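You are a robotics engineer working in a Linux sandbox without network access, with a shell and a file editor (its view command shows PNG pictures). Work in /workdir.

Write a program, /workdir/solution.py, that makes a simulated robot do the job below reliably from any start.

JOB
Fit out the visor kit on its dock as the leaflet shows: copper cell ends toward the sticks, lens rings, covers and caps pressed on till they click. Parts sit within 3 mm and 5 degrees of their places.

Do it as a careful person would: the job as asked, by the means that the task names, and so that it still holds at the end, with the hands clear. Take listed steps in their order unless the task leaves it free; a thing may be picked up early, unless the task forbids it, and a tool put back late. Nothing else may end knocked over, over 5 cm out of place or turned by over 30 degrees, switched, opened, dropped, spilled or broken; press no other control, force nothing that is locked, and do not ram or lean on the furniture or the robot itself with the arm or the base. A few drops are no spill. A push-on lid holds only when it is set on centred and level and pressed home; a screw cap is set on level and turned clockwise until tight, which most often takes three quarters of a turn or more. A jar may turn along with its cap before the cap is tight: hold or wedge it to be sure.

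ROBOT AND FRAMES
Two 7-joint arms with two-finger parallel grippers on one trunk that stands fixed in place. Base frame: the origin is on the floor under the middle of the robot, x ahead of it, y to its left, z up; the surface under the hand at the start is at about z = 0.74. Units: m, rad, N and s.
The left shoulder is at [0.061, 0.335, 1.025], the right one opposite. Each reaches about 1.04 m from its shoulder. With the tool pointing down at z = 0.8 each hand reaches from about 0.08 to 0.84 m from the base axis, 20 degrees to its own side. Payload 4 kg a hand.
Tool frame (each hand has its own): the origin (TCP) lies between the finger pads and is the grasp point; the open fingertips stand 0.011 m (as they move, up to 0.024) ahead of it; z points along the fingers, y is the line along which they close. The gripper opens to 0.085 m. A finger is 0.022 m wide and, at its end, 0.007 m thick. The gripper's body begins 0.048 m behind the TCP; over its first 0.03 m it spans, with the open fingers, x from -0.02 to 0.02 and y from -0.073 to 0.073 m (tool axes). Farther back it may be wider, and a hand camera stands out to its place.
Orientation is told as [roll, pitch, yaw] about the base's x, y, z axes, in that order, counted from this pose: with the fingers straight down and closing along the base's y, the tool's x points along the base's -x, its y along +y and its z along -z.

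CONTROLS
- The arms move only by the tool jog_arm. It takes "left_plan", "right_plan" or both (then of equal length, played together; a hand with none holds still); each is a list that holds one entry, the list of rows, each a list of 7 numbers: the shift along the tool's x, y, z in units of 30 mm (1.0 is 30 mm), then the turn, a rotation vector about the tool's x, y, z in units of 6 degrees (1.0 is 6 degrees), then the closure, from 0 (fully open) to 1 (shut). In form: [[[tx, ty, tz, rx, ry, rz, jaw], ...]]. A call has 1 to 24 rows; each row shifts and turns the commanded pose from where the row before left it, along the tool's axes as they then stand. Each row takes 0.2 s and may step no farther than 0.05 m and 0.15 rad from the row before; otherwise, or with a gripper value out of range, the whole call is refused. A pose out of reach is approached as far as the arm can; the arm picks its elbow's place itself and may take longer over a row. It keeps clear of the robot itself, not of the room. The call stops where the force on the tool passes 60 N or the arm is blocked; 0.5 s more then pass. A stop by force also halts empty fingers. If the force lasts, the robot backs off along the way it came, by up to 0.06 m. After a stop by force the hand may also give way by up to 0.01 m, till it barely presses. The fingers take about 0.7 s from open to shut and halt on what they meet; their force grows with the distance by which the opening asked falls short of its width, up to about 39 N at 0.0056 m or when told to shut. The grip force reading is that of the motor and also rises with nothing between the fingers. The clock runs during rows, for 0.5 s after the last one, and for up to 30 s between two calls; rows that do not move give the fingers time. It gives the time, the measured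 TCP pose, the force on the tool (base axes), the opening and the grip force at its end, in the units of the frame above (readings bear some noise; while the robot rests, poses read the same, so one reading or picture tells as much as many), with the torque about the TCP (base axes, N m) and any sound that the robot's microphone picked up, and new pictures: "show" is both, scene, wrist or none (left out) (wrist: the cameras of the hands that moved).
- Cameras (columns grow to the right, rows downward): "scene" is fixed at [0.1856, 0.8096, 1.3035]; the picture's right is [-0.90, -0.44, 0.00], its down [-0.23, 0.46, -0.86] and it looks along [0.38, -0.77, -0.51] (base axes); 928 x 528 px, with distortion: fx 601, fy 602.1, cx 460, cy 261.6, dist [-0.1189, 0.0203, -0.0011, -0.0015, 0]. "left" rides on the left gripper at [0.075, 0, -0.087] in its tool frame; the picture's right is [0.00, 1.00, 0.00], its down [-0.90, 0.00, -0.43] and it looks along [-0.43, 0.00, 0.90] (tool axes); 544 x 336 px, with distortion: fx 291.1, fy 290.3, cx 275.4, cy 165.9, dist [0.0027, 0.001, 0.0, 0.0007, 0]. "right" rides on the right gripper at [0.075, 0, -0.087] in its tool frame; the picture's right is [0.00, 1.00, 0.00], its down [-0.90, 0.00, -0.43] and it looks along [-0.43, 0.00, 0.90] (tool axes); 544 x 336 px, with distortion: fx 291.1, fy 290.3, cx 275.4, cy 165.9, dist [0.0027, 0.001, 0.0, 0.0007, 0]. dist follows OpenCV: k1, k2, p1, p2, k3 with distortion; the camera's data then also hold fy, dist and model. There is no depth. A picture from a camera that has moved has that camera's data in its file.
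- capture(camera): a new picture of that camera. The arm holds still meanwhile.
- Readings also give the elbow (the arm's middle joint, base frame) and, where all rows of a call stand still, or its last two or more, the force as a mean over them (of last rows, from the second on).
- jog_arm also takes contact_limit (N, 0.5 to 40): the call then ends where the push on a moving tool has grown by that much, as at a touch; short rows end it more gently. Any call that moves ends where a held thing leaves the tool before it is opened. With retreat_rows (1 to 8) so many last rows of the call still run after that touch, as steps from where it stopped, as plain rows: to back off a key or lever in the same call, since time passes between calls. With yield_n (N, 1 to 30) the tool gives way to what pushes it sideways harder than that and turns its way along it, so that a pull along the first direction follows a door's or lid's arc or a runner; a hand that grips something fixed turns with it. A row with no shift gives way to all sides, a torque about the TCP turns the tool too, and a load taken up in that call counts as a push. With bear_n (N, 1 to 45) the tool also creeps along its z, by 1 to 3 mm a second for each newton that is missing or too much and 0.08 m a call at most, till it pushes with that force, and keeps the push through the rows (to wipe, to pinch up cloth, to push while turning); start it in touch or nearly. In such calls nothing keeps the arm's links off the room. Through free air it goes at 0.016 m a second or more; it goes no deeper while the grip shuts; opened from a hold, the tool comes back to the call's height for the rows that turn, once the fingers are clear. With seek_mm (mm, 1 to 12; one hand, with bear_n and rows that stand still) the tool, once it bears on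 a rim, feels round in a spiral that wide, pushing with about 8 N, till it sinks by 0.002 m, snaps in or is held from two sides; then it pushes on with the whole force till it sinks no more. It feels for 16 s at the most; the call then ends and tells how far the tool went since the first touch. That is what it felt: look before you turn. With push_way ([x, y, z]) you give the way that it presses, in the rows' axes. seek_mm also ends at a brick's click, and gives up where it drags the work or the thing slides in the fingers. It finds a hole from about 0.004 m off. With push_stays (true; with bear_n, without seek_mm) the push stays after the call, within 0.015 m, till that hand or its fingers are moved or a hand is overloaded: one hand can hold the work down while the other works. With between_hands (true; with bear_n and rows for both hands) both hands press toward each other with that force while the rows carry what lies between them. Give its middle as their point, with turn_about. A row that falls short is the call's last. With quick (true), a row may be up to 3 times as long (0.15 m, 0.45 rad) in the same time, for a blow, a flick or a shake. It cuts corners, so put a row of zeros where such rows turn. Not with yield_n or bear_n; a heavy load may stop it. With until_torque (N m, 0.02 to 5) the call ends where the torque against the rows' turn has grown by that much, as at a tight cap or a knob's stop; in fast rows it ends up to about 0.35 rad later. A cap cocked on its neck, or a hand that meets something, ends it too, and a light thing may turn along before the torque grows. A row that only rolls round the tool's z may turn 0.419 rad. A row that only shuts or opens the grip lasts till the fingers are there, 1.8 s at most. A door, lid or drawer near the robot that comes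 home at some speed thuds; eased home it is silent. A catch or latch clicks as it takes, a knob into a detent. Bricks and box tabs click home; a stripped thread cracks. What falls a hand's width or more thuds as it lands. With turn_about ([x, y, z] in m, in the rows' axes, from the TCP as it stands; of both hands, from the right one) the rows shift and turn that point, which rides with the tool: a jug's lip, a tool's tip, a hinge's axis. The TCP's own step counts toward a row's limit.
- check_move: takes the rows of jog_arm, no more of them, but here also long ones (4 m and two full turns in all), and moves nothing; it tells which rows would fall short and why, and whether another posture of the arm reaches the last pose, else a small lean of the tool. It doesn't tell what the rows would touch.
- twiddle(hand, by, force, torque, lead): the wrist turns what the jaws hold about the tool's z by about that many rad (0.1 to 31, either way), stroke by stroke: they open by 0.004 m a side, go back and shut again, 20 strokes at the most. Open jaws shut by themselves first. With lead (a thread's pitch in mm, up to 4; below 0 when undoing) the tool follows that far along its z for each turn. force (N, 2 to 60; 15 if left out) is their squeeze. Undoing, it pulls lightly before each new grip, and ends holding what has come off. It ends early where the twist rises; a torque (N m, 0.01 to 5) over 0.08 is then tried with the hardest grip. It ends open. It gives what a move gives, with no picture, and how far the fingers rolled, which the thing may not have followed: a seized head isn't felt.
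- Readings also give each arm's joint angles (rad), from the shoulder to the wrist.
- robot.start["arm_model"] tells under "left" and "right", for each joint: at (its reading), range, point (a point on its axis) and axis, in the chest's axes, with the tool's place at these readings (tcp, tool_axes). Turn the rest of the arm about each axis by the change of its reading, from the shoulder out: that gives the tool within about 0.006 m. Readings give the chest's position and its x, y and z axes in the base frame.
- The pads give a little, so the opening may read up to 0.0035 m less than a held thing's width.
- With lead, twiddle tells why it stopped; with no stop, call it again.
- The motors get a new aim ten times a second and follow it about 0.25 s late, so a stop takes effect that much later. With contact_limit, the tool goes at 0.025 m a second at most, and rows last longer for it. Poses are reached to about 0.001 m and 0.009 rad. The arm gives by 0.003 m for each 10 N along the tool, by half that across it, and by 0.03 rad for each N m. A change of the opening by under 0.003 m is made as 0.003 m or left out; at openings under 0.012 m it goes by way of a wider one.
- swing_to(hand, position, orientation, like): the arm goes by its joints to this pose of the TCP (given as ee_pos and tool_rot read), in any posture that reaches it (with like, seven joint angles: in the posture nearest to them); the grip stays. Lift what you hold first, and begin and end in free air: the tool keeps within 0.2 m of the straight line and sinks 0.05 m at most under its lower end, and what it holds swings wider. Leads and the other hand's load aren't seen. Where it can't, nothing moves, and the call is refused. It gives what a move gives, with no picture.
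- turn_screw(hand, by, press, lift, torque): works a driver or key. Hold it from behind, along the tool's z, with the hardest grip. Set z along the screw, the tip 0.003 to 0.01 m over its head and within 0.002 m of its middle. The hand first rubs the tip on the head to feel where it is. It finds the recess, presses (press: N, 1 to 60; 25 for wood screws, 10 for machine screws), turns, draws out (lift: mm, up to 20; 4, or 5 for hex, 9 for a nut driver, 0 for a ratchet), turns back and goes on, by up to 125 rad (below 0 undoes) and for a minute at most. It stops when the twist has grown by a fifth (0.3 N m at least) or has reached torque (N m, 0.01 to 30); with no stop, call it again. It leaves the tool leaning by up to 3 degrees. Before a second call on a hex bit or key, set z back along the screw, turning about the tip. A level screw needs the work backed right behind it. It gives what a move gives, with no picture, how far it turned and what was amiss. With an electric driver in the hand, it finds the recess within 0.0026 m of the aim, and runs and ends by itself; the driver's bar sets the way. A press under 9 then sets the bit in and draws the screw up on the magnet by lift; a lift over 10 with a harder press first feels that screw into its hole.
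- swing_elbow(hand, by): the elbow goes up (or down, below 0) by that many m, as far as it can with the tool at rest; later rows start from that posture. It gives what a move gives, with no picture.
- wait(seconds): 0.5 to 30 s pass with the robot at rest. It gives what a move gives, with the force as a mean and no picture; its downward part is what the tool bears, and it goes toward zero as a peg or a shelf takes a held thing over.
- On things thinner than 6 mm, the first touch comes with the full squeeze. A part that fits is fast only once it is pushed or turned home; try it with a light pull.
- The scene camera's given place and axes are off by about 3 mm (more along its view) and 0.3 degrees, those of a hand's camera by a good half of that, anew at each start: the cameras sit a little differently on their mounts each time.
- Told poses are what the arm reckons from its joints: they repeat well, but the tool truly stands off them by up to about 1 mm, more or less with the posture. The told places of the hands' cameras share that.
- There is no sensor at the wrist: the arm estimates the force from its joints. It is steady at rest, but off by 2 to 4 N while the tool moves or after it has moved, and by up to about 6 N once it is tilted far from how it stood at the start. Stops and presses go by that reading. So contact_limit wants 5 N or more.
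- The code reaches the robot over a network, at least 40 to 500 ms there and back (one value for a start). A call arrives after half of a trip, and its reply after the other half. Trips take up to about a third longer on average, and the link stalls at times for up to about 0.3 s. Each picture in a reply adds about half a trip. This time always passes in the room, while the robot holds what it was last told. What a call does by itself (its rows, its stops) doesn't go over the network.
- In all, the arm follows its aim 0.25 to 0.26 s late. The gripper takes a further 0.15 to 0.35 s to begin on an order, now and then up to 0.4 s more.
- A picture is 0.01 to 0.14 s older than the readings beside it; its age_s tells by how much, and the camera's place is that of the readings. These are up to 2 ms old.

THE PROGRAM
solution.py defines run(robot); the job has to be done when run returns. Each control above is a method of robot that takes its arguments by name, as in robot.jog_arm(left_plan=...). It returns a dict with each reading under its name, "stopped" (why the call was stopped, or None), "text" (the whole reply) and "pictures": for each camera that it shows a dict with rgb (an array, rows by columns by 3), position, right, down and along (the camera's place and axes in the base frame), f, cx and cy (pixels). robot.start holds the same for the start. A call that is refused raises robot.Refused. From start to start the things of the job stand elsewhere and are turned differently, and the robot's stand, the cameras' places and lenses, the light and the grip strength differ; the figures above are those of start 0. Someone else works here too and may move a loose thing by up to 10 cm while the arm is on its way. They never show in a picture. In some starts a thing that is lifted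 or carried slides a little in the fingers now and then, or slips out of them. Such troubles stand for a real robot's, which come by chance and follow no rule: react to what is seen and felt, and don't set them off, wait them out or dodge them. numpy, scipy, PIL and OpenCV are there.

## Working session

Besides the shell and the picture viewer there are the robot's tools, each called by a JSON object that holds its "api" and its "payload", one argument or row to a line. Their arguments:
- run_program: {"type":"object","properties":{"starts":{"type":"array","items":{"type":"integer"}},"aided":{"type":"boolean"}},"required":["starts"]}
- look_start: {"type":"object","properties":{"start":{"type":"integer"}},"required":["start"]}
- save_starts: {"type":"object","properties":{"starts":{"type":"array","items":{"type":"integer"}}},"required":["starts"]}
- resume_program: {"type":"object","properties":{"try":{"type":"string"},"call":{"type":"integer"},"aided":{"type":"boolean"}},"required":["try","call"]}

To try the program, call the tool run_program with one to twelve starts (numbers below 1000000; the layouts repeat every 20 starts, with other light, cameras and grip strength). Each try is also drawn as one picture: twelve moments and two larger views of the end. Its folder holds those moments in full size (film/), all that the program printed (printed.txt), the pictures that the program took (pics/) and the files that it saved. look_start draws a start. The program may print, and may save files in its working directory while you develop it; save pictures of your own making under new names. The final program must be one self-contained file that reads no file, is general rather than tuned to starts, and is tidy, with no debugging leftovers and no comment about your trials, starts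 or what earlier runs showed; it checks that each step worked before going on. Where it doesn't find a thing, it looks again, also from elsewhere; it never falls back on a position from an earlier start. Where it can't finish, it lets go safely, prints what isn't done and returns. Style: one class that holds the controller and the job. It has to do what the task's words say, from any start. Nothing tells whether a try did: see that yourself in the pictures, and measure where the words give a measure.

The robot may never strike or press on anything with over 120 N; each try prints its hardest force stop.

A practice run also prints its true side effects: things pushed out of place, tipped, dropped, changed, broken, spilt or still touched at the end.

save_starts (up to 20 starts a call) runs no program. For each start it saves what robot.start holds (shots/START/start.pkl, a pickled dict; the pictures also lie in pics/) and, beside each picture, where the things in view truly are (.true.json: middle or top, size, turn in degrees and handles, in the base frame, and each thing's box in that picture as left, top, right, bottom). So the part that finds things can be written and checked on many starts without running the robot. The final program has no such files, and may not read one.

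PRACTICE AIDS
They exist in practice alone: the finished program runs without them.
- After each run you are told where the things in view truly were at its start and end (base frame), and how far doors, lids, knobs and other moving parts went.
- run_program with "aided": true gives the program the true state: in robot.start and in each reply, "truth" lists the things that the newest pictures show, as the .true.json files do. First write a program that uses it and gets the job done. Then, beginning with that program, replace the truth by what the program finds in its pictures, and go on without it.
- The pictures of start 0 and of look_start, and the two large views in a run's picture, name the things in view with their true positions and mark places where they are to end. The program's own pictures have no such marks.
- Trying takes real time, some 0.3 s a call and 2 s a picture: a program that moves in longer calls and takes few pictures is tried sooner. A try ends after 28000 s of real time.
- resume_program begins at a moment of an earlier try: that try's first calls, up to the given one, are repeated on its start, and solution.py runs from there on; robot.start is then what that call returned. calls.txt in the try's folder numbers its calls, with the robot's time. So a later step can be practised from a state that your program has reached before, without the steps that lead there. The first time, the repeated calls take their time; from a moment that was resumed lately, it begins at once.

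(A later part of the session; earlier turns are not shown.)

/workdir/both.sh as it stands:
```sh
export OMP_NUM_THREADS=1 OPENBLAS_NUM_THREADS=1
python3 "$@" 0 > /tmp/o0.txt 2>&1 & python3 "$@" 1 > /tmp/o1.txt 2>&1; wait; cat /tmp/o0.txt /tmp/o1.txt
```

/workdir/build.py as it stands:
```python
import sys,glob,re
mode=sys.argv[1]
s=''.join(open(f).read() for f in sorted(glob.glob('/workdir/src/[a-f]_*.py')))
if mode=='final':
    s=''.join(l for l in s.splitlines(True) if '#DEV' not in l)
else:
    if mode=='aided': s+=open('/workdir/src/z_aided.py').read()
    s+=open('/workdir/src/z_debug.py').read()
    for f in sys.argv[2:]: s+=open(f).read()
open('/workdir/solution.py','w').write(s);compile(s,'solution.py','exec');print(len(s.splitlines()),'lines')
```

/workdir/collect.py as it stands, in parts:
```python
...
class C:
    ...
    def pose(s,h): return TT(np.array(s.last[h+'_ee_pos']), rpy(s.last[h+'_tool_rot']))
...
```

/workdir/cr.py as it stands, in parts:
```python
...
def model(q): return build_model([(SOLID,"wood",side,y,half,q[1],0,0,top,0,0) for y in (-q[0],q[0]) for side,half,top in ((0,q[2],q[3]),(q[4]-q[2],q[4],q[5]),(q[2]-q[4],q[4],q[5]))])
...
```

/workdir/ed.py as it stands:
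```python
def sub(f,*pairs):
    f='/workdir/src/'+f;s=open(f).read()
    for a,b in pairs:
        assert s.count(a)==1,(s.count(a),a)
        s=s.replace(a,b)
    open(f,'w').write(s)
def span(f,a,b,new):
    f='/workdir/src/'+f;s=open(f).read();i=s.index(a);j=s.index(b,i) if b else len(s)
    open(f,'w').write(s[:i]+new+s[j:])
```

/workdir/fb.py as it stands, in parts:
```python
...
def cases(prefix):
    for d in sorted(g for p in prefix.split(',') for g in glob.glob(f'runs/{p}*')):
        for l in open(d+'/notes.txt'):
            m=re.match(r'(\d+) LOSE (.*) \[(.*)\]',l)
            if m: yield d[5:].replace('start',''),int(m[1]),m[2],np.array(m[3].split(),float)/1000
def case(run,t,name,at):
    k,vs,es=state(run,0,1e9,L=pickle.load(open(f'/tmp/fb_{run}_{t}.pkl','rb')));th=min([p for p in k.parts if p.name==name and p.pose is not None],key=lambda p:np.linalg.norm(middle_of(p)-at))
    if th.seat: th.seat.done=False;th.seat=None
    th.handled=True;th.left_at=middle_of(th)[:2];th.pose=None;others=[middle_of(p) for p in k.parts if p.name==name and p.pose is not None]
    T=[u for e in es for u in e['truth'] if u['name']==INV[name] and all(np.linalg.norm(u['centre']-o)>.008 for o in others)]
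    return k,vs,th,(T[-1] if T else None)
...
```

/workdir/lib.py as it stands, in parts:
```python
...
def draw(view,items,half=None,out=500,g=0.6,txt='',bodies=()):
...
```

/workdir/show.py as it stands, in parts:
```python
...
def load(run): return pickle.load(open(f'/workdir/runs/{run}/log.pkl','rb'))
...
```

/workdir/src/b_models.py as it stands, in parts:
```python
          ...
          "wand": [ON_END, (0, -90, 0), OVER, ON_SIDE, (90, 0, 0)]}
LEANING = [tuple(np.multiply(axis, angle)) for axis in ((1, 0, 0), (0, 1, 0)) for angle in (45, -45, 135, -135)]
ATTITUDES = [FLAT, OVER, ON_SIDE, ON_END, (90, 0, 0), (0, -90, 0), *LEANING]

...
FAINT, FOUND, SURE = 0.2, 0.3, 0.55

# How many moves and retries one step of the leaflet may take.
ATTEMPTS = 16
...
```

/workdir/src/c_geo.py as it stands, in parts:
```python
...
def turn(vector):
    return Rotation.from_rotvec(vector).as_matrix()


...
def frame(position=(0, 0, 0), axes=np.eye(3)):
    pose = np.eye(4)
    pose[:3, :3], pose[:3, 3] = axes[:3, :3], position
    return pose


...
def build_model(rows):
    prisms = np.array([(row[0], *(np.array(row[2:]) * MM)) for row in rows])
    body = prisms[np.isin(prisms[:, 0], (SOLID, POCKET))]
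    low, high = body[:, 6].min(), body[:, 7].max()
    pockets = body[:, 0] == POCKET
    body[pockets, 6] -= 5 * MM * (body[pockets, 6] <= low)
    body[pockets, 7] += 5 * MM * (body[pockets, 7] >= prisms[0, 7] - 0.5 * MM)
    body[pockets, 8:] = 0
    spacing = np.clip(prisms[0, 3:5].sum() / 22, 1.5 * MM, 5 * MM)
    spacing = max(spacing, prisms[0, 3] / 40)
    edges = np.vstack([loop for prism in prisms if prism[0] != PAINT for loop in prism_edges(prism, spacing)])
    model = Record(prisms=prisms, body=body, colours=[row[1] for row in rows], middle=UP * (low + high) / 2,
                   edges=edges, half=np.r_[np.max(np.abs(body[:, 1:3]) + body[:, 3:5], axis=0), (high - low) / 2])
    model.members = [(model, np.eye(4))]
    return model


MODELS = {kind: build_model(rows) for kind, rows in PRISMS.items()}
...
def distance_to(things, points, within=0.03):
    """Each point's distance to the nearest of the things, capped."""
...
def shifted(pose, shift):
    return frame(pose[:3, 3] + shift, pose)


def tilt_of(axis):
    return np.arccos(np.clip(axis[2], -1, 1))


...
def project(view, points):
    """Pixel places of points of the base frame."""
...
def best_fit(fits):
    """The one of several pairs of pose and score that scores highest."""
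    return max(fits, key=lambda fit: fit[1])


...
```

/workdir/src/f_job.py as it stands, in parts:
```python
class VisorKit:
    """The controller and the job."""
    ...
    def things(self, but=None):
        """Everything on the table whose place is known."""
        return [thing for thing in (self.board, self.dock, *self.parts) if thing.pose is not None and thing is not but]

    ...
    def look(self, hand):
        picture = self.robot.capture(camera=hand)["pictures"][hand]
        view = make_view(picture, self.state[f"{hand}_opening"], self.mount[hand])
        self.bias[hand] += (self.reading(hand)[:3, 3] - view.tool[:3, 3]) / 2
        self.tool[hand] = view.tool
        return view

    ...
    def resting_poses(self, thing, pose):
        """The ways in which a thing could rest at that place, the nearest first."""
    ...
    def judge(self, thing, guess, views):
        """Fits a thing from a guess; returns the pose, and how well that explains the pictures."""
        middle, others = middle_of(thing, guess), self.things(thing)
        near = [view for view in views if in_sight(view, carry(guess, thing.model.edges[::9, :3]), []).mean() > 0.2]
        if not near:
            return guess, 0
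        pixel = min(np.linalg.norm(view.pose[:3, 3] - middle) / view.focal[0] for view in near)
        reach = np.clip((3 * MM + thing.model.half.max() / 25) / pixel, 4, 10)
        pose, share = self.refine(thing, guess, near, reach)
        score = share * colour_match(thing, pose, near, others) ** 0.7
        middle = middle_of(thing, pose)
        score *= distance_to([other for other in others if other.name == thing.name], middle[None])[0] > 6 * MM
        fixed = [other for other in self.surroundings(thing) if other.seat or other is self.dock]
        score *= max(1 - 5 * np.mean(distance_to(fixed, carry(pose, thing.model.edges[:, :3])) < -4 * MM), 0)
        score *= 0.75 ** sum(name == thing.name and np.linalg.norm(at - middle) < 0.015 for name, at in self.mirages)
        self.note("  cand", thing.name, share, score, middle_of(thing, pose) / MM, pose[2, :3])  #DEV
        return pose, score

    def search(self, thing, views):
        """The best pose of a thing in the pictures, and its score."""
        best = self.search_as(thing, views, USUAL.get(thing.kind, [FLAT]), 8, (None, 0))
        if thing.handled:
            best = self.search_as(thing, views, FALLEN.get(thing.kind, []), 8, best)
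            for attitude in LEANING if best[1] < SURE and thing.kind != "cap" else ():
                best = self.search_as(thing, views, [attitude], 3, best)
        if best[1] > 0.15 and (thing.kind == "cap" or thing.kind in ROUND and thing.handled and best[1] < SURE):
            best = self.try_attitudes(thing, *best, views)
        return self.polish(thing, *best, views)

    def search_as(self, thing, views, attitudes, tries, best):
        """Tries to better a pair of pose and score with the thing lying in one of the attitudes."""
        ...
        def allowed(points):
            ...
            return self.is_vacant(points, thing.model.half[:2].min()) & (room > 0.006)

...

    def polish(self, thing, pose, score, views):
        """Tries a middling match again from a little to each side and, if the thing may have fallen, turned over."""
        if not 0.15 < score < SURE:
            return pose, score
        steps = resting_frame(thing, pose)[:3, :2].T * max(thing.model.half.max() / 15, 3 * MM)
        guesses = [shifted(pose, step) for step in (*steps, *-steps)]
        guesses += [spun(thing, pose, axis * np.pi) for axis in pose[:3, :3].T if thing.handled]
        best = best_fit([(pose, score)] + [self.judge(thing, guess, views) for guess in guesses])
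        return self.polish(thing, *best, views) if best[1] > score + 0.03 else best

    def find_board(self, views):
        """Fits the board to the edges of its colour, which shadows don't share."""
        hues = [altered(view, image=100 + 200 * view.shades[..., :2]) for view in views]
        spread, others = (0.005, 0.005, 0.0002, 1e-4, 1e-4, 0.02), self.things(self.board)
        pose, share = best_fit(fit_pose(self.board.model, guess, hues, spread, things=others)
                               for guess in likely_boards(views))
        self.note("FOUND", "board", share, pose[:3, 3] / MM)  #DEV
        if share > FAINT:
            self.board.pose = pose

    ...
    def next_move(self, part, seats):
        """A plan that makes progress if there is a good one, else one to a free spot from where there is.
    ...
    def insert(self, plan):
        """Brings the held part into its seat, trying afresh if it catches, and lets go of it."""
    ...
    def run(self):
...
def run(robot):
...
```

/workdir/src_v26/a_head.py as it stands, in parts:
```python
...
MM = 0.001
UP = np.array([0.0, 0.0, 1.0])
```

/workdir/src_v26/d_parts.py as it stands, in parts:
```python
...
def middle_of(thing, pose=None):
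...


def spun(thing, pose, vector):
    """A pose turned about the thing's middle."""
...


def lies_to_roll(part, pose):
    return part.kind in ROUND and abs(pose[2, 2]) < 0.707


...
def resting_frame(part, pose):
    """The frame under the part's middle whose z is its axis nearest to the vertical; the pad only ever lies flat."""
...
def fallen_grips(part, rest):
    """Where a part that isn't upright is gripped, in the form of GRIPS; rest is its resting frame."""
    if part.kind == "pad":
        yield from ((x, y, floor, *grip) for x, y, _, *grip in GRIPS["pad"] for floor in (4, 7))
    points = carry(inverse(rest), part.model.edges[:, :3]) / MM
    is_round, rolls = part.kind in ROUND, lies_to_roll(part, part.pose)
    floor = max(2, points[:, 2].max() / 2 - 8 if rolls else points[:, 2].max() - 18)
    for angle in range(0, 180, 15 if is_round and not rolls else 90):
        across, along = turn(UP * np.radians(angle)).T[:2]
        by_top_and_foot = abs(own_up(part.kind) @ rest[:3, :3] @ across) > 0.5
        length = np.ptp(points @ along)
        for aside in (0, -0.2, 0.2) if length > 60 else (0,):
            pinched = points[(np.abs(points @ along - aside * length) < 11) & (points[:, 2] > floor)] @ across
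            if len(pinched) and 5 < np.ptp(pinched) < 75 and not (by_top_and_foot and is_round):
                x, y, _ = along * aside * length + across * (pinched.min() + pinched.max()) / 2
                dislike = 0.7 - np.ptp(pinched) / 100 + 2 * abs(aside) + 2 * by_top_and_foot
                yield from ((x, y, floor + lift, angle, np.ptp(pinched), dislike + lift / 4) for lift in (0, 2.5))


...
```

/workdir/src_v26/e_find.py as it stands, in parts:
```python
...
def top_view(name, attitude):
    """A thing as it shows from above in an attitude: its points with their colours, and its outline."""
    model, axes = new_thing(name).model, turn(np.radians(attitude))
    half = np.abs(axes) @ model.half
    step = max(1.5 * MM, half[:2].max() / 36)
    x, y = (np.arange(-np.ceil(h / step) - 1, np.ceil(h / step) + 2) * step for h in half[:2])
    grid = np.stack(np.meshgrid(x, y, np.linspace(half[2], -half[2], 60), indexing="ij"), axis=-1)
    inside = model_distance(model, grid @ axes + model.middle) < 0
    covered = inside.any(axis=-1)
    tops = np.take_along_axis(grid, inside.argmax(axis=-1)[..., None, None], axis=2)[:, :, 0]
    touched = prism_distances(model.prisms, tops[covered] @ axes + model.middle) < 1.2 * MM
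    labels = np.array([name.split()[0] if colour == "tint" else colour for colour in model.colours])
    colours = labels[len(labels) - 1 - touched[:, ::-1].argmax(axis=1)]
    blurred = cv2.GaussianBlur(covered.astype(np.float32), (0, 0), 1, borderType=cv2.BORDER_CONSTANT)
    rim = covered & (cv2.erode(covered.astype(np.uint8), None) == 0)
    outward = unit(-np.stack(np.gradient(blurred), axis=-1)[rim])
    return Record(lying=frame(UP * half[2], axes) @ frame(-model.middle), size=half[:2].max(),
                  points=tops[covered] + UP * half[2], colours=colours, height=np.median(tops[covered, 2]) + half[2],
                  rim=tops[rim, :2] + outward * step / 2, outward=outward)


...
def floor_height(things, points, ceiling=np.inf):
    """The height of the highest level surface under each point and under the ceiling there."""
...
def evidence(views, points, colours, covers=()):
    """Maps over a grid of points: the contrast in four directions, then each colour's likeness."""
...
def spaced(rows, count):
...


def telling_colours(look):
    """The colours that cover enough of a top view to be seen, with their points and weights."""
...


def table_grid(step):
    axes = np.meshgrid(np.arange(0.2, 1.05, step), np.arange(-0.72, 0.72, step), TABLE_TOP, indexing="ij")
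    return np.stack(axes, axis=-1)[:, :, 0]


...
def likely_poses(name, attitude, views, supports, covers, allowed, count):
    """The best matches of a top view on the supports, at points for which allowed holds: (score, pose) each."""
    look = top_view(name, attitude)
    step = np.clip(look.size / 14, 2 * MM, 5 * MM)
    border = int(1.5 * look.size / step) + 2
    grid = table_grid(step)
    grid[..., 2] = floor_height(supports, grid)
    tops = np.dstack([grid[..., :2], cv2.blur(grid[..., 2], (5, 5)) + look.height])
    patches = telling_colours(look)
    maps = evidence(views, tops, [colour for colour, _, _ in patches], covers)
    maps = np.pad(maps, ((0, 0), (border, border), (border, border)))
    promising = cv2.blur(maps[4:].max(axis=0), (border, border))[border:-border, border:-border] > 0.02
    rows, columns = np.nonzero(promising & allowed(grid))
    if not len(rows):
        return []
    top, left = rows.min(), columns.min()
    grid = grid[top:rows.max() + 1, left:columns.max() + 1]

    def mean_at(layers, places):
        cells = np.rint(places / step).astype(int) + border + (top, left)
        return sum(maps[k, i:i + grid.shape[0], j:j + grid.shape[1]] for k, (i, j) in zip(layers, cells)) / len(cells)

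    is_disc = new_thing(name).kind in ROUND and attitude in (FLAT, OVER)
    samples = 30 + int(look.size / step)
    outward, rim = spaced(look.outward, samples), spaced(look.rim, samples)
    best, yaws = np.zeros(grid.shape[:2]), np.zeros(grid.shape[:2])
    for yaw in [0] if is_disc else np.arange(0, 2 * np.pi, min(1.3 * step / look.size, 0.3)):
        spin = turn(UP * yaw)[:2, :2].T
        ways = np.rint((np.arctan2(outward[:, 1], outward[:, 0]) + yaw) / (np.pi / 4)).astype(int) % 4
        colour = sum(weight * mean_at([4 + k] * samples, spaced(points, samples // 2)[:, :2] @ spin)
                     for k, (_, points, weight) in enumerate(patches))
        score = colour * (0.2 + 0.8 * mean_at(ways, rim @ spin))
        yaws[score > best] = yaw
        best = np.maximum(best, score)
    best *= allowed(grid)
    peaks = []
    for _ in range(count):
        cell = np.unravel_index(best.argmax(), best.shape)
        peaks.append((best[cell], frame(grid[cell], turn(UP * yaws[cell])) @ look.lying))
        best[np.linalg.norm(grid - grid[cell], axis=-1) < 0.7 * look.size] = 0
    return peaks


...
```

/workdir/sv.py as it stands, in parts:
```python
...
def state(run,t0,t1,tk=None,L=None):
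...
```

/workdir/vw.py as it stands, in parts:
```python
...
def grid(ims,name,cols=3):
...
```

```bash
cd /workdir && cat > e1.py <<'EOF'
from ed import *
sub('e_find.py',
('''    return Record(lying=frame(UP * half[2], axes) @ frame(-model.middle), size=half[:2].max(),
                  points=tops[covered] + UP * half[2], colours=colours, height=np.median(tops[covered, 2]) + half[2],
                  rim=tops[rim, :2] + outward * step / 2, outward=outward)
''','''    tops[..., 2] += half[2]
    height = np.median(tops[covered, 2])
    levels = height + 0.03 * np.unique(np.fix((tops[covered, 2] - height) / 0.022))
    return Record(lying=frame(UP * half[2], axes) @ frame(-model.middle), size=half[:2].max(), levels=levels,
                  points=tops[covered], colours=colours, outward=outward,
                  rim=tops[rim] + np.insert(outward, 2, 0, axis=1) * step / 2)
'''.replace('0.03 * np.unique(np.fix((tops[covered, 2] - height) / 0.022))','0.025 * np.unique(np.fix((tops[covered, 2] - height) / 0.025))')),
('''    grid[..., 2] = floor_height(supports, grid)
    tops = np.dstack([grid[..., :2], cv2.blur(grid[..., 2], (5, 5)) + look.height])
    patches = telling_colours(look)
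    maps = evidence(views, tops, [colour for colour, _, _ in patches], covers)
    maps = np.pad(maps, ((0, 0), (border, border), (border, border)))
    promising = cv2.blur(maps[4:].max(axis=0), (border, border))[border:-border, border:-border] > 0.02
    rows, columns = np.nonzero(promising & allowed(grid))
''','''    grid[..., 2] = floor_height(supports, grid)
    is_allowed = allowed(grid)
    if attitude in LEANING:
        grid[..., 2] = cv2.erode(grid[..., 2], np.ones((2 * max(int((look.size - 0.025) / step), 0) + 1,) * 2))
    floor, patches = np.dstack([grid[..., :2], cv2.blur(grid[..., 2], (5, 5))]), telling_colours(look)
    maps = [evidence(views, floor + UP * level, [colour for colour, _, _ in patches], covers) for level in look.levels]
    maps = np.pad(maps, ((0, 0), (0, 0), (border, border), (border, border)))
    promising = cv2.blur(maps[:, 4:].max(axis=(0, 1)), (border, border))[border:-border, border:-border] > 0.02
    rows, columns = np.nonzero(promising & is_allowed)
'''),
('''    grid = grid[top:rows.max() + 1, left:columns.max() + 1]

    def mean_at(layers, places):
        cells = np.rint(places / step).astype(int) + border + (top, left)
        return sum(maps[k, i:i + grid.shape[0], j:j + grid.shape[1]] for k, (i, j) in zip(layers, cells)) / len(cells)
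''','''    grid, is_allowed = (each[top:rows.max() + 1, left:columns.max() + 1] for each in (grid, is_allowed))

    def mean_at(layers, points):
        levels = np.abs(points[:, 2:] - look.levels).argmin(axis=1)
        cells = np.rint(points[:, :2] / step).astype(int) + border + (top, left)
        return sum(maps[level, layer, i:i + grid.shape[0], j:j + grid.shape[1]]
                   for level, layer, (i, j) in zip(levels, layers, cells)) / len(cells)
'''),
('spin = turn(UP * yaw)[:2, :2].T','spin = turn(UP * yaw).T'),
('spaced(points, samples // 2)[:, :2] @ spin','spaced(points, samples // 2) @ spin'),
('    best *= allowed(grid)\n','    best *= is_allowed\n'))
span('f_job.py','    def polish(self','    def find_board','''    def polish(self, thing, pose, score, views):
        """Tries a middling match again from a little to each side, and a thing that may have fallen turned over."""
        if score < 0.15:
            return pose, score
        steps = resting_frame(thing, pose)[:3, :2].T * max(thing.model.half.max() / 15, 3 * MM)
        guesses = [shifted(pose, step) for step in (*steps, *-steps) if score < SURE]
        guesses += [spun(thing, pose, axis * np.pi) for axis in pose[:3, :3].T if thing.handled]
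        best = best_fit([(pose, score)] + [self.judge(thing, guess, views) for guess in guesses])
        return self.polish(thing, *best, views) if best[1] > score + 0.03 else best

''')
EOF
python3 e1.py; cat > t2.py <<'EOF'
from fb import *
def go(run,t,name):
    at=[c for c in cases(run[:3]) if c[:2]==(run,t)][0][3];k,vs,th,T=case(run,t,name,at);truth=np.array(T['centre'])
    peaks=[];G=VisorKit.search_as.__globals__;_l=G['likely_poses']
    def lp(nm,att,*a):
        r=_l(nm,att,*a);peaks.extend((round(float(s),2),i,tuple(int(x) for x in att),int(np.linalg.norm(middle_of(th,p)-truth)*1e3)) for i,(s,p) in enumerate(r));return r
    G['likely_poses']=lp;t0=time.time();pose,sc=k.search(th,vs);G['likely_poses']=_l
    print(run,round(sc,2),(middle_of(th,pose)-truth)*1e3,pose[2,:3],T['tilt'],round(time.time()-t0));print('  near',[p for p in peaks if p[3]<35],'best',max(peaks))
    S=sorted(vs,key=lambda v:np.linalg.norm(project(v,truth)-(272,140)))[:2]
    return [draw(v,[(th.model,pose)],out=400,half=130,bodies=k.things(th)) for v in S]
C=[('026_303',445,'pad'),('026_301',341,'pad'),('026_309',446,'wand'),('023_108',510,'wand')]
h=int(sys.argv[1]);grid([i for c in C[h::2] for i in go(*c)],f'v/h{h}.png',4)
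EOF
bash both.sh t2.py; python3 -c "
import cv2,numpy as np
cv2.imwrite('v/a.png',np.vstack([cv2.imread(f'v/h{h}.png') for h in (0,1)]))"
```

```text
026_303 0.45 [-0.59  0.9  -0.42] [ 0.65 -0.    0.76] 40 63
  near [(0.52, 2, (0, 0, 0), 34), (0.65, 3, (180, 0, 0), 34), (0.53, 1, (-45, 0, 0), 34), (0.63, 4, (135, 0, 0), 34), (0.53, 5, (-135, 0, 0), 25), (0.6, 1, (0, 45, 0), 10), (0.67, 0, (0, -45, 0), 9), (0.71, 2, (0, 135, 0), 9), (0.73, 1, (0, -135, 0), 10)] best (0.74, 0, (0, 135, 0), 123)
026_309 0.73 [ 1.75  0.28 -7.73] [-0.05 -0.   -1.  ] 2 35
  near [(0.69, 0, (0, 0, 0), 15), (0.65, 0, (0, 90, 0), 14), (0.68, 0, (0, -90, 0), 14), (0.65, 0, (180, 0, 0), 21), (0.62, 0, (45, 0, 0), 25), (0.55, 0, (-45, 0, 0), 20), (0.6, 1, (135, 0, 0), 34), (0.69, 0, (0, 45, 0), 18), (0.65, 0, (0, -45, 0), 16), (0.66, 5, (0, -135, 0), 22)] best (0.73, 0, (90, 0, 0), 78)
026_301 0.25 [ 63.09 -31.12  20.07] [-0.18  0.04 -0.98] 55 61
  near [(0.54, 2, (0, 0, 0), 32), (0.51, 1, (-45, 0, 0), 34), (0.57, 3, (-135, 0, 0), 34), (0.53, 3, (0, 45, 0), 22), (0.63, 4, (0, 135, 0), 19), (0.58, 5, (0, -135, 0), 10)] best (0.79, 0, (180, 0, 0), 78)
023_108 0.52 [ 1.15 -4.27 -7.11] [ 0.61  0.   -0.8 ] 41 37
  near [(0.58, 0, (0, 0, 0), 8), (0.51, 3, (0, -90, 0), 7), (0.6, 1, (180, 0, 0), 18), (0.48, 0, (45, 0, 0), 33), (0.48, 0, (-45, 0, 0), 34), (0.57, 0, (0, 45, 0), 6), (0.64, 0, (0, -45, 0), 2)] best (0.7, 0, (0, 135, 0), 450)
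```

View /workdir/v/a.png

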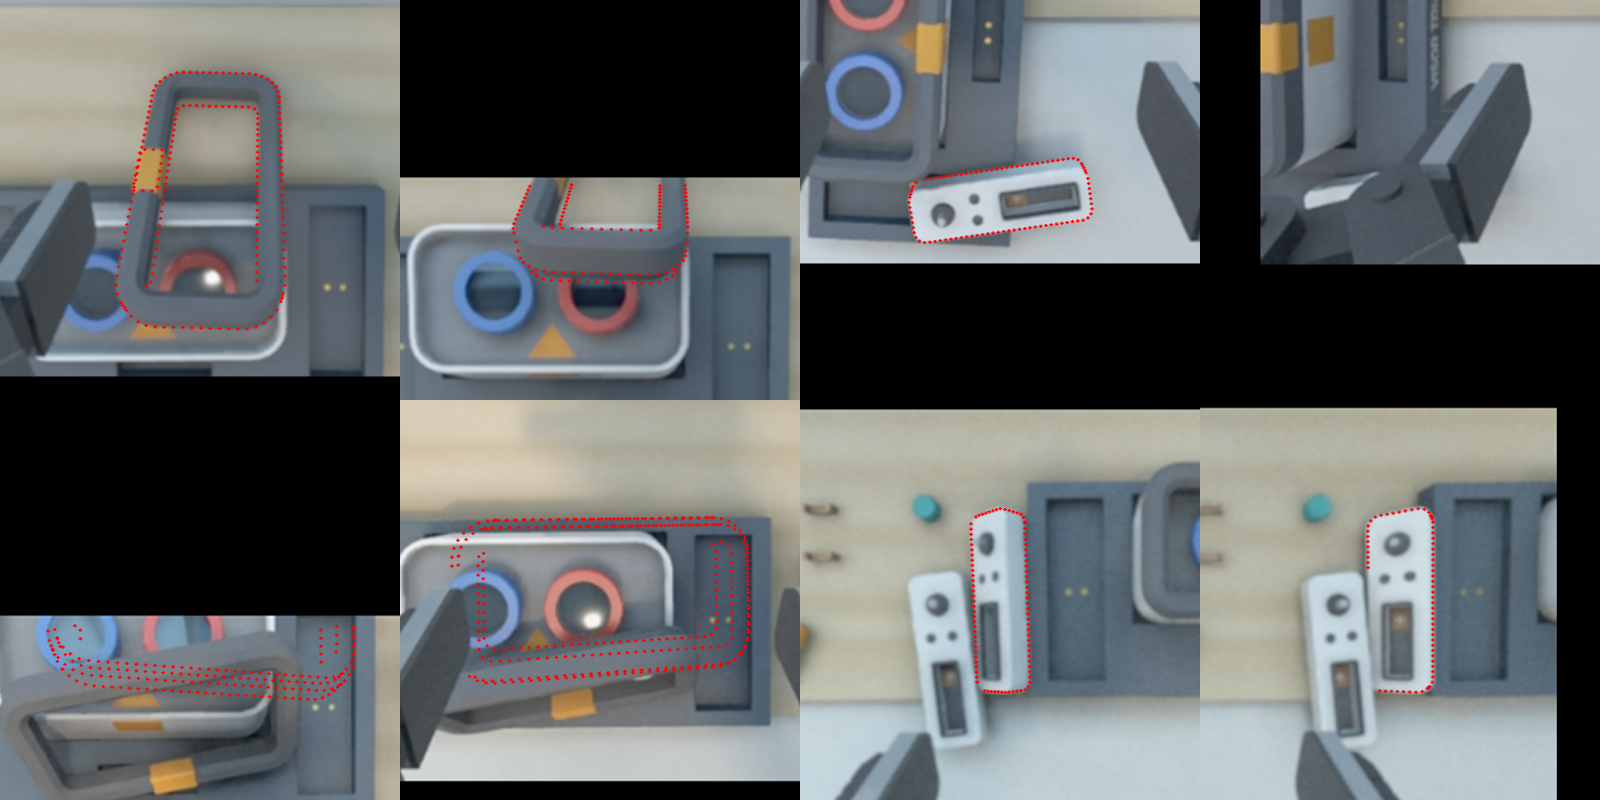

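```bash
cd /workdir && cat > e1.py <<'EOF'
from ed import *
sub('c_geo.py',('''    model.members = [(model, np.eye(4))]
''','''    model.members = [(model, np.eye(4))]
    volumes = ~pockets * body[:, 3] * body[:, 4] * (body[:, 7] - body[:, 6])
    model.core = UP * np.average(body[:, 6:8].mean(axis=1), weights=volumes)
'''))
sub('d_parts.py',('''def lies_to_roll(''','''def turned_over(thing, pose):
    """The poses in which the thing's bulk takes up the same room, half a turn about each of its axes."""
    return [pose @ frame(thing.model.core, turn(axis * np.pi)) @ frame(-thing.model.core) for axis in np.eye(3)]


def lies_to_roll('''))
sub('f_job.py',('''        guesses += [spun(thing, pose, axis * np.pi) for axis in pose[:3, :3].T if thing.handled]
''','''        guesses += turned_over(thing, pose) if thing.handled else []
'''),
('''        middle = middle_of(thing, pose)
        score *= distance_to([other for other in others if other.name''','''        score *= PLAIN_SIDE if thing.kind == "wand" and pose[2, 2] < 0.3 else 1
        middle = middle_of(thing, pose)
        score *= distance_to([other for other in others if other.name'''))
sub('b_models.py',('''# How many moves''','''# What a match of a wand's plain white back or side is worth: it has few edges to miss.
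PLAIN_SIDE = 0.7

# How many moves'''))
EOF
python3 e1.py; bash both.sh t2.py | grep -v near
```

```text
026_303 0.45 [-0.59  0.9  -0.42] [ 0.65 -0.    0.76] 40 63
026_309 0.7 [ 0.47  0.21 -2.81] [ 0.05 -0.    1.  ] 2 33
026_301 0.25 [ 63.09 -31.12  20.07] [-0.18  0.04 -0.98] 55 65
023_108 0.5 [ 0.98  0.5  -1.02] [0.71 0.   0.71] 41 36
```

```bash
cd /workdir; cat > t2.py <<'EOF'
from sv import *
import det;det.VERB=0
L=load('026_start314')
for t in (416,645,748):
    k,vs,es=state('026_314',t-30,t,t,L=L);th=[p for p in k.parts if p.name=='wand' and not p.seat][0];th.handled=True
    seats=[s for s in k.seats if s.name=='wand' and not s.done];o=[]
    for i in range(4):
        p=k.next_move(th,seats)
        if not p: o.append(None);break
        o.append('%s %s %.1f %d/%d'%(th.pose[2,:3].round(1),p.hand[0],p.cost,np.degrees(tilt_of(-(th.pose@p.grip)[:3,2])),np.degrees(tilt_of(-(p.goal@p.grip)[:3,2]))))
        if p.seat: break
        th.pose=k.resting_poses(th,p.goal)[0]
    print(t,*o,sep=' | ')
EOF
python3 t2.py; cat > e1.py <<'EOF'
from ed import *
sub('d_parts.py',('''    floor = max(2, points[:, 2].max() / 2 - 8 if rolls else points[:, 2].max() - 18)
''','''    floor = max(2, points[:, 2].max() / 2 - 8 if rolls else points[:, 2].max() - 18)
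    lifts = (0, 2.5, 6, 9) if part.kind == "wand" else (0, 2.5)
'''),('dislike + lift / 4) for lift in (0, 2.5))','dislike + lift / 4) for lift in lifts)'))
sub('f_job.py',('[attitude], 3, best)','[attitude], 3 + thing.troubles, best)'))
EOF
python3 e1.py; python3 t2.py
```

```text
416 | None
645 | None
748 | [-0.  -0.1 -1. ] l 3.2 37/56 | [-0.  1. -0.] l 3.4 56/34 | [0. 0. 1.] l 1.5 0/3
416 | [ 0.5 -0.  -0.9] l 4.8 56/40 | [-0.  1.  0.] l 3.4 33/55 | [-0. -0.  1.] l 1.5 0/3
645 | [ 0.5  0.  -0.9] l 4.8 56/40 | [-0.  1. -0.] l 3.4 33/55 | [-0. -0.  1.] l 1.5 0/3
748 | [-0.  -0.1 -1. ] l 3.2 37/56 | [-0.  1. -0.] l 3.4 56/34 | [0. 0. 1.] l 1.5 0/3
```

```bash
cd /workdir; python3 build.py final && awk 'length>120{print FNR": "length}' solution.py; (Q=1 bash both.sh fb.py; bash both.sh det.py | awk 'NF>2'; bash both.sh sim.py | awk 'NF>3') > /tmp/bench.txt 2>&1; cat /tmp/bench.txt
```

```text
1881 lines
Still running in the background as job /tmp/bash_jobs.1000/b3be74f3e33a (pid 11286).
```

```bash
cat /tmp/bench.txt | cut -c1-150
```

```text
023_106:270 red ring 0.20 err 1 tilt 90/120 51s BAD
023_111 423 pad none 0.520123751998624 None
026_301:970 wand 0.21 err 89 tilt 90/0 35s BAD
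023_105:762 cover 0.47 err 21 tilt 111/0 34s BAD
026_301:341 pad 0.25 err 73 tilt 169/55 59s BAD
026_301:1501 cover 0.51 err 137 tilt 90/180 30s BAD
008_start0 32 cap 0.82 d[0 1 0] yaw0 tilt 180/0
008_start15 28 cap 0.79 d[0 1 0] yaw0 tilt 180/0
008_start19 33 cap 0.74 d[ 2 -1  0] yaw0 tilt 180/0
017_start28 31 pack 0.68 d[-1  0  0] yaw-67 tilt 90/90
017_start36 31 cell 0.74 d[ 3 -1  0] yaw-0 tilt 0/0
007_start5 52 pack 0.68 d[0 0 0] yaw-89 tilt 90/90
008_start12 34 cap 0.79 d[2 1 0] yaw0 tilt 180/0
008_start2 40 cap 0.73 d[0 1 0] yaw0 tilt 180/0
008_start8 32 pack 0.94 d[-1  1  0] yaw45 tilt 90/90
017_start25 31 pack 0.71 d[ 0 -1  0] yaw-90 tilt 90/90
017_start30 36 visor 0.53 d[2 3 0] yaw-0 tilt 0/0; pack 0.72 d[2 3 0] yaw-1 tilt 3/0
017_start34 35 cap 0.69 d[0 0 0] yaw0 tilt 180/0
07 16 37 cap* r 3.3 34/28; cap* r 3.5 49/12 
08 10 19 cap* r 4.1 28/25 
12 14 11 cell r 3.9 10/11 
12 17 9 cell* l 1.6 12/30 
07  5 58 cap* r 7.0 10/43; pack* r 1.0 8/0; pack* r 2.7 33/56 
08 18 26 cell* r 0.1 0/0; cap* r 4.1 19/32 
08  8 43 pack* r 0.8 9/9; pack* r 2.7 33/55 
```

```bash
cd /workdir && sed -i "s/^C=\[.*/C=[('026_301',970,'wand'),('026_301',1501,'cover'),('023_106',270,'red ring'),('023_105',762,'cover')]/" t2.py 2>/dev/null; cat > t2.py <<'EOF'
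from fb import *
def go(run,t,name):
    at=[c for c in cases(run[:3]) if c[:2]==(run,t)][0][3];k,vs,th,T=case(run,t,name,at);truth=np.array(T['centre'])
    near=[];_j=k.judge
    def j(*a):
        p,s=_j(*a);d=np.linalg.norm(middle_of(th,p)-truth)*1e3
        if d<25: near.append((round(float(s),2),int(d),int(np.degrees(tilt_of(p[:3,2])))))
        return p,s
    k.judge=j;pose,sc=k.search(th,vs)
    print(run,name,round(sc,2),T['centre'],T['tilt'],'near',sorted(near)[::-1][:6])
    S=sorted(vs,key=lambda v:np.linalg.norm(project(v,truth)-(272,140)))[:2]
    return [draw(v,[(MODELS['cap'],frame(truth))],out=300,half=75,bodies=k.things(th)) for v in S]
C=[('026_301',970,'wand'),('026_301',1501,'cover'),('023_106',270,'red ring'),('023_105',762,'cover')]
h=int(sys.argv[1]);grid([i for c in C[h::2] for i in go(*c)],f'v/h{h}.png',4)
EOF
bash both.sh t2.py; python3 -c "
import cv2,numpy as np
cv2.imwrite('v/a.png',np.vstack([cv2.imread(f'v/h{h}.png') for h in (0,1)]))"
```

```text
026_301 wand 0.21 [0.623, -0.112, 0.85] 0 near [(0.15, 11, 0), (0.13, 15, 166), (0.12, 24, 179), (0.1, 13, 90), (0.09, 8, 90), (0.07, 11, 148)]
023_106 red ring 0.2 [0.536, 0.187, 0.773] 120 near [(0.2, 4, 3), (0.2, 1, 90), (0.2, 1, 90), (0.2, 1, 90), (0.19, 5, 89), (0.19, 4, 3)]
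026_301 cover 0.51 [0.578, -0.029, 0.779] 180 near [(0.2, 15, 0)]
023_105 cover 0.47 [0.537, 0.197, 0.79] 0 near [(0.47, 20, 111), (0.45, 20, 111), (0.45, 20, 110), (0.44, 19, 110), (0.44, 19, 110), (0.44, 19, 108)]
```

View /workdir/v/a.png

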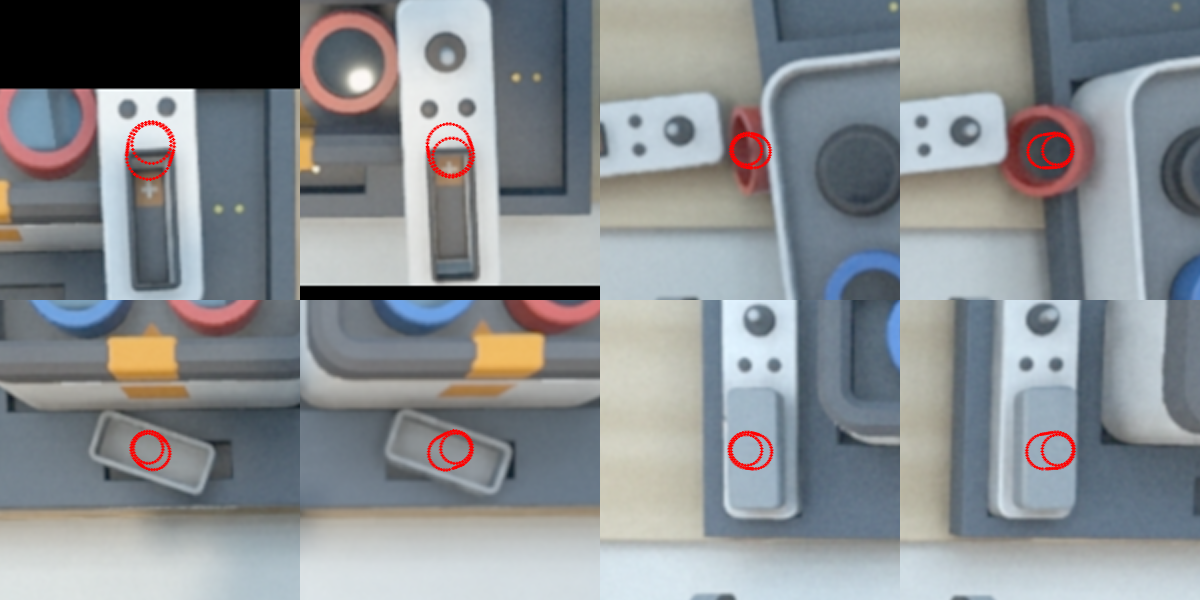

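```bash
cd /workdir && cat > e1.py <<'EOF'
from ed import *
sub('e_find.py',
('''    grid[..., 2] = floor_height(supports, grid)
    is_allowed = allowed(grid)
    if attitude in LEANING:
        grid[..., 2] = cv2.erode(grid[..., 2], np.ones((2 * max(int((look.size - 0.025) / step), 0) + 1,) * 2))
''','''    grid[..., 2] = floor_height(supports, grid)
    if attitude not in LEANING and len(supports) > 1:
        grid[..., 2] = cv2.dilate(grid[..., 2], disc(min(0.8 * look.width, 0.016) / step))
    is_allowed = allowed(grid)
    if attitude in LEANING:
        grid[..., 2] = cv2.erode(grid[..., 2], disc(max(look.size - 0.02, 0) / step))
'''),
('''size=half[:2].max(), levels=levels,
                  points=tops[covered], colours=colours, outward=outward,
''','''size=half[:2].max(), width=half[:2].min(),
                  points=tops[covered], colours=colours, levels=levels, outward=outward,
'''),
('''def table_grid(''','''def disc(radius):
    return cv2.getStructuringElement(cv2.MORPH_ELLIPSE, (2 * int(radius) + 1,) * 2)


def table_grid('''))
EOF
python3 e1.py; sed -i "s/('023_106',270,'red ring'),('023_105',762,'cover')/('026_303',445,'pad'),('026_309',446,'wand')/" t2.py; bash both.sh t2.py
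```

```text
026_301 wand 0.58 [0.623, -0.112, 0.85] 0 near [(0.58, 0, 0), (0.58, 0, 0), (0.58, 0, 0), (0.43, 6, 179), (0.28, 4, 174), (0.27, 9, 179)]
026_303 pad 0.44 [0.665, -0.067, 0.812] 40 near [(0.44, 1, 40), (0.44, 1, 40), (0.44, 1, 40), (0.37, 1, 38), (0.37, 1, 38), (0.37, 1, 38)]
026_301 cover 0.53 [0.578, -0.029, 0.779] 180 near [(0.19, 15, 0)]
026_309 wand 0.69 [0.357, -0.103, 0.781] 2 near [(0.69, 2, 2), (0.51, 7, 177), (0.45, 8, 167), (0.26, 2, 2), (0.22, 7, 172), (0.15, 3, 87)]
```

```bash
cd /workdir && Q=1 bash both.sh fb.py > /tmp/bench.txt 2>&1; cat /tmp/bench.txt
```

```text
Still running in the background as job /tmp/bash_jobs.1000/76ac81bfc9f2 (pid 11810).
```

```bash
cd /workdir && cat /tmp/bench.txt; python3 build.py debug x4.py && rm -rf src_v27 && cp -r src src_v27
```

```text
023_104:1386 pack 0.35 err 2 tilt 105/49 38s BAD
023_106:270 red ring 0.20 err 5 tilt 176/120 49s BAD
023_111 423 pad none 0.520123751998624 None
023_109:339 pad 0.33 err 243 tilt 138/26 41s BAD
026_301:341 pad 0.25 err 78 tilt 168/55 60s BAD
026_301:1501 cover 0.53 err 137 tilt 90/180 29s BAD
1971 lines
```

```bash
cd /workdir && cat > e1.py <<'EOF'
from ed import *
sub('b_models.py',('''LEANING = [tuple(np.multiply(axis, angle)) for axis in ((1, 0, 0), (0, 1, 0)) for angle in (45, -45, 135, -135)]
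''','''LEANING = [tuple(np.multiply(axis, angle)) for angle in (25, -25, 52, -52, 128, -128, 155, -155)
           for axis in ((1, 0, 0), (0, 1, 0))]
'''))
sub('f_job.py',('''            for attitude in LEANING if best[1] < SURE and thing.kind != "cap" else ():
                best = self.search_as(thing, views, [attitude], 3 + thing.troubles, best)
''','''            for attitude in LEANING:
                if best[1] < SURE and thing.kind != "cap":
                    best = self.search_as(thing, views, [attitude], 3 + thing.troubles, best)
'''))
EOF
python3 e1.py; Q=1 bash both.sh fb.py > /tmp/bench.txt 2>&1; cat /tmp/bench.txt
```

```text
Still running in the background as job /tmp/bash_jobs.1000/e2e282c1a0b0 (pid 11877).
```

```bash
cd /workdir && cat /tmp/bench.txt | tail -80; cat /tmp/bash_jobs.1000/e2e282c1a0b0/stdout | tail -30; wc -l src/*
```

```text
023_104:1386 pack 0.29 err 2 tilt 99/49 50s BAD
023_106:270 red ring 0.21 err 1 tilt 90/120 67s BAD
023_111 423 pad none 0.5185341773358578 None
026_301:341 pad 0.25 err 78 tilt 168/55 85s BAD
026_301:1501 cover 0.53 err 137 tilt 90/180 42s BAD
026_303:445 pad 0.25 err 16 tilt 132/40 77s BAD
023_104:1386 pack 0.29 err 2 tilt 99/49 50s BAD
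023_106:270 red ring 0.21 err 1 tilt 90/120 67s BAD
023_111 423 pad none 0.5185341773358578 None
026_301:341 pad 0.25 err 78 tilt 168/55 85s BAD
026_301:1501 cover 0.53 err 137 tilt 90/180 42s BAD
026_303:445 pad 0.25 err 16 tilt 132/40 77s BAD
    17 src/a_head.py
   145 src/b_models.py
   380 src/c_geo.py
   127 src/d_parts.py
   237 src/e_find.py
  1011 src/f_job.py
    17 src/r_state.py
    27 src/z_aided.py
    30 src/z_debug.py
  1991 total
```

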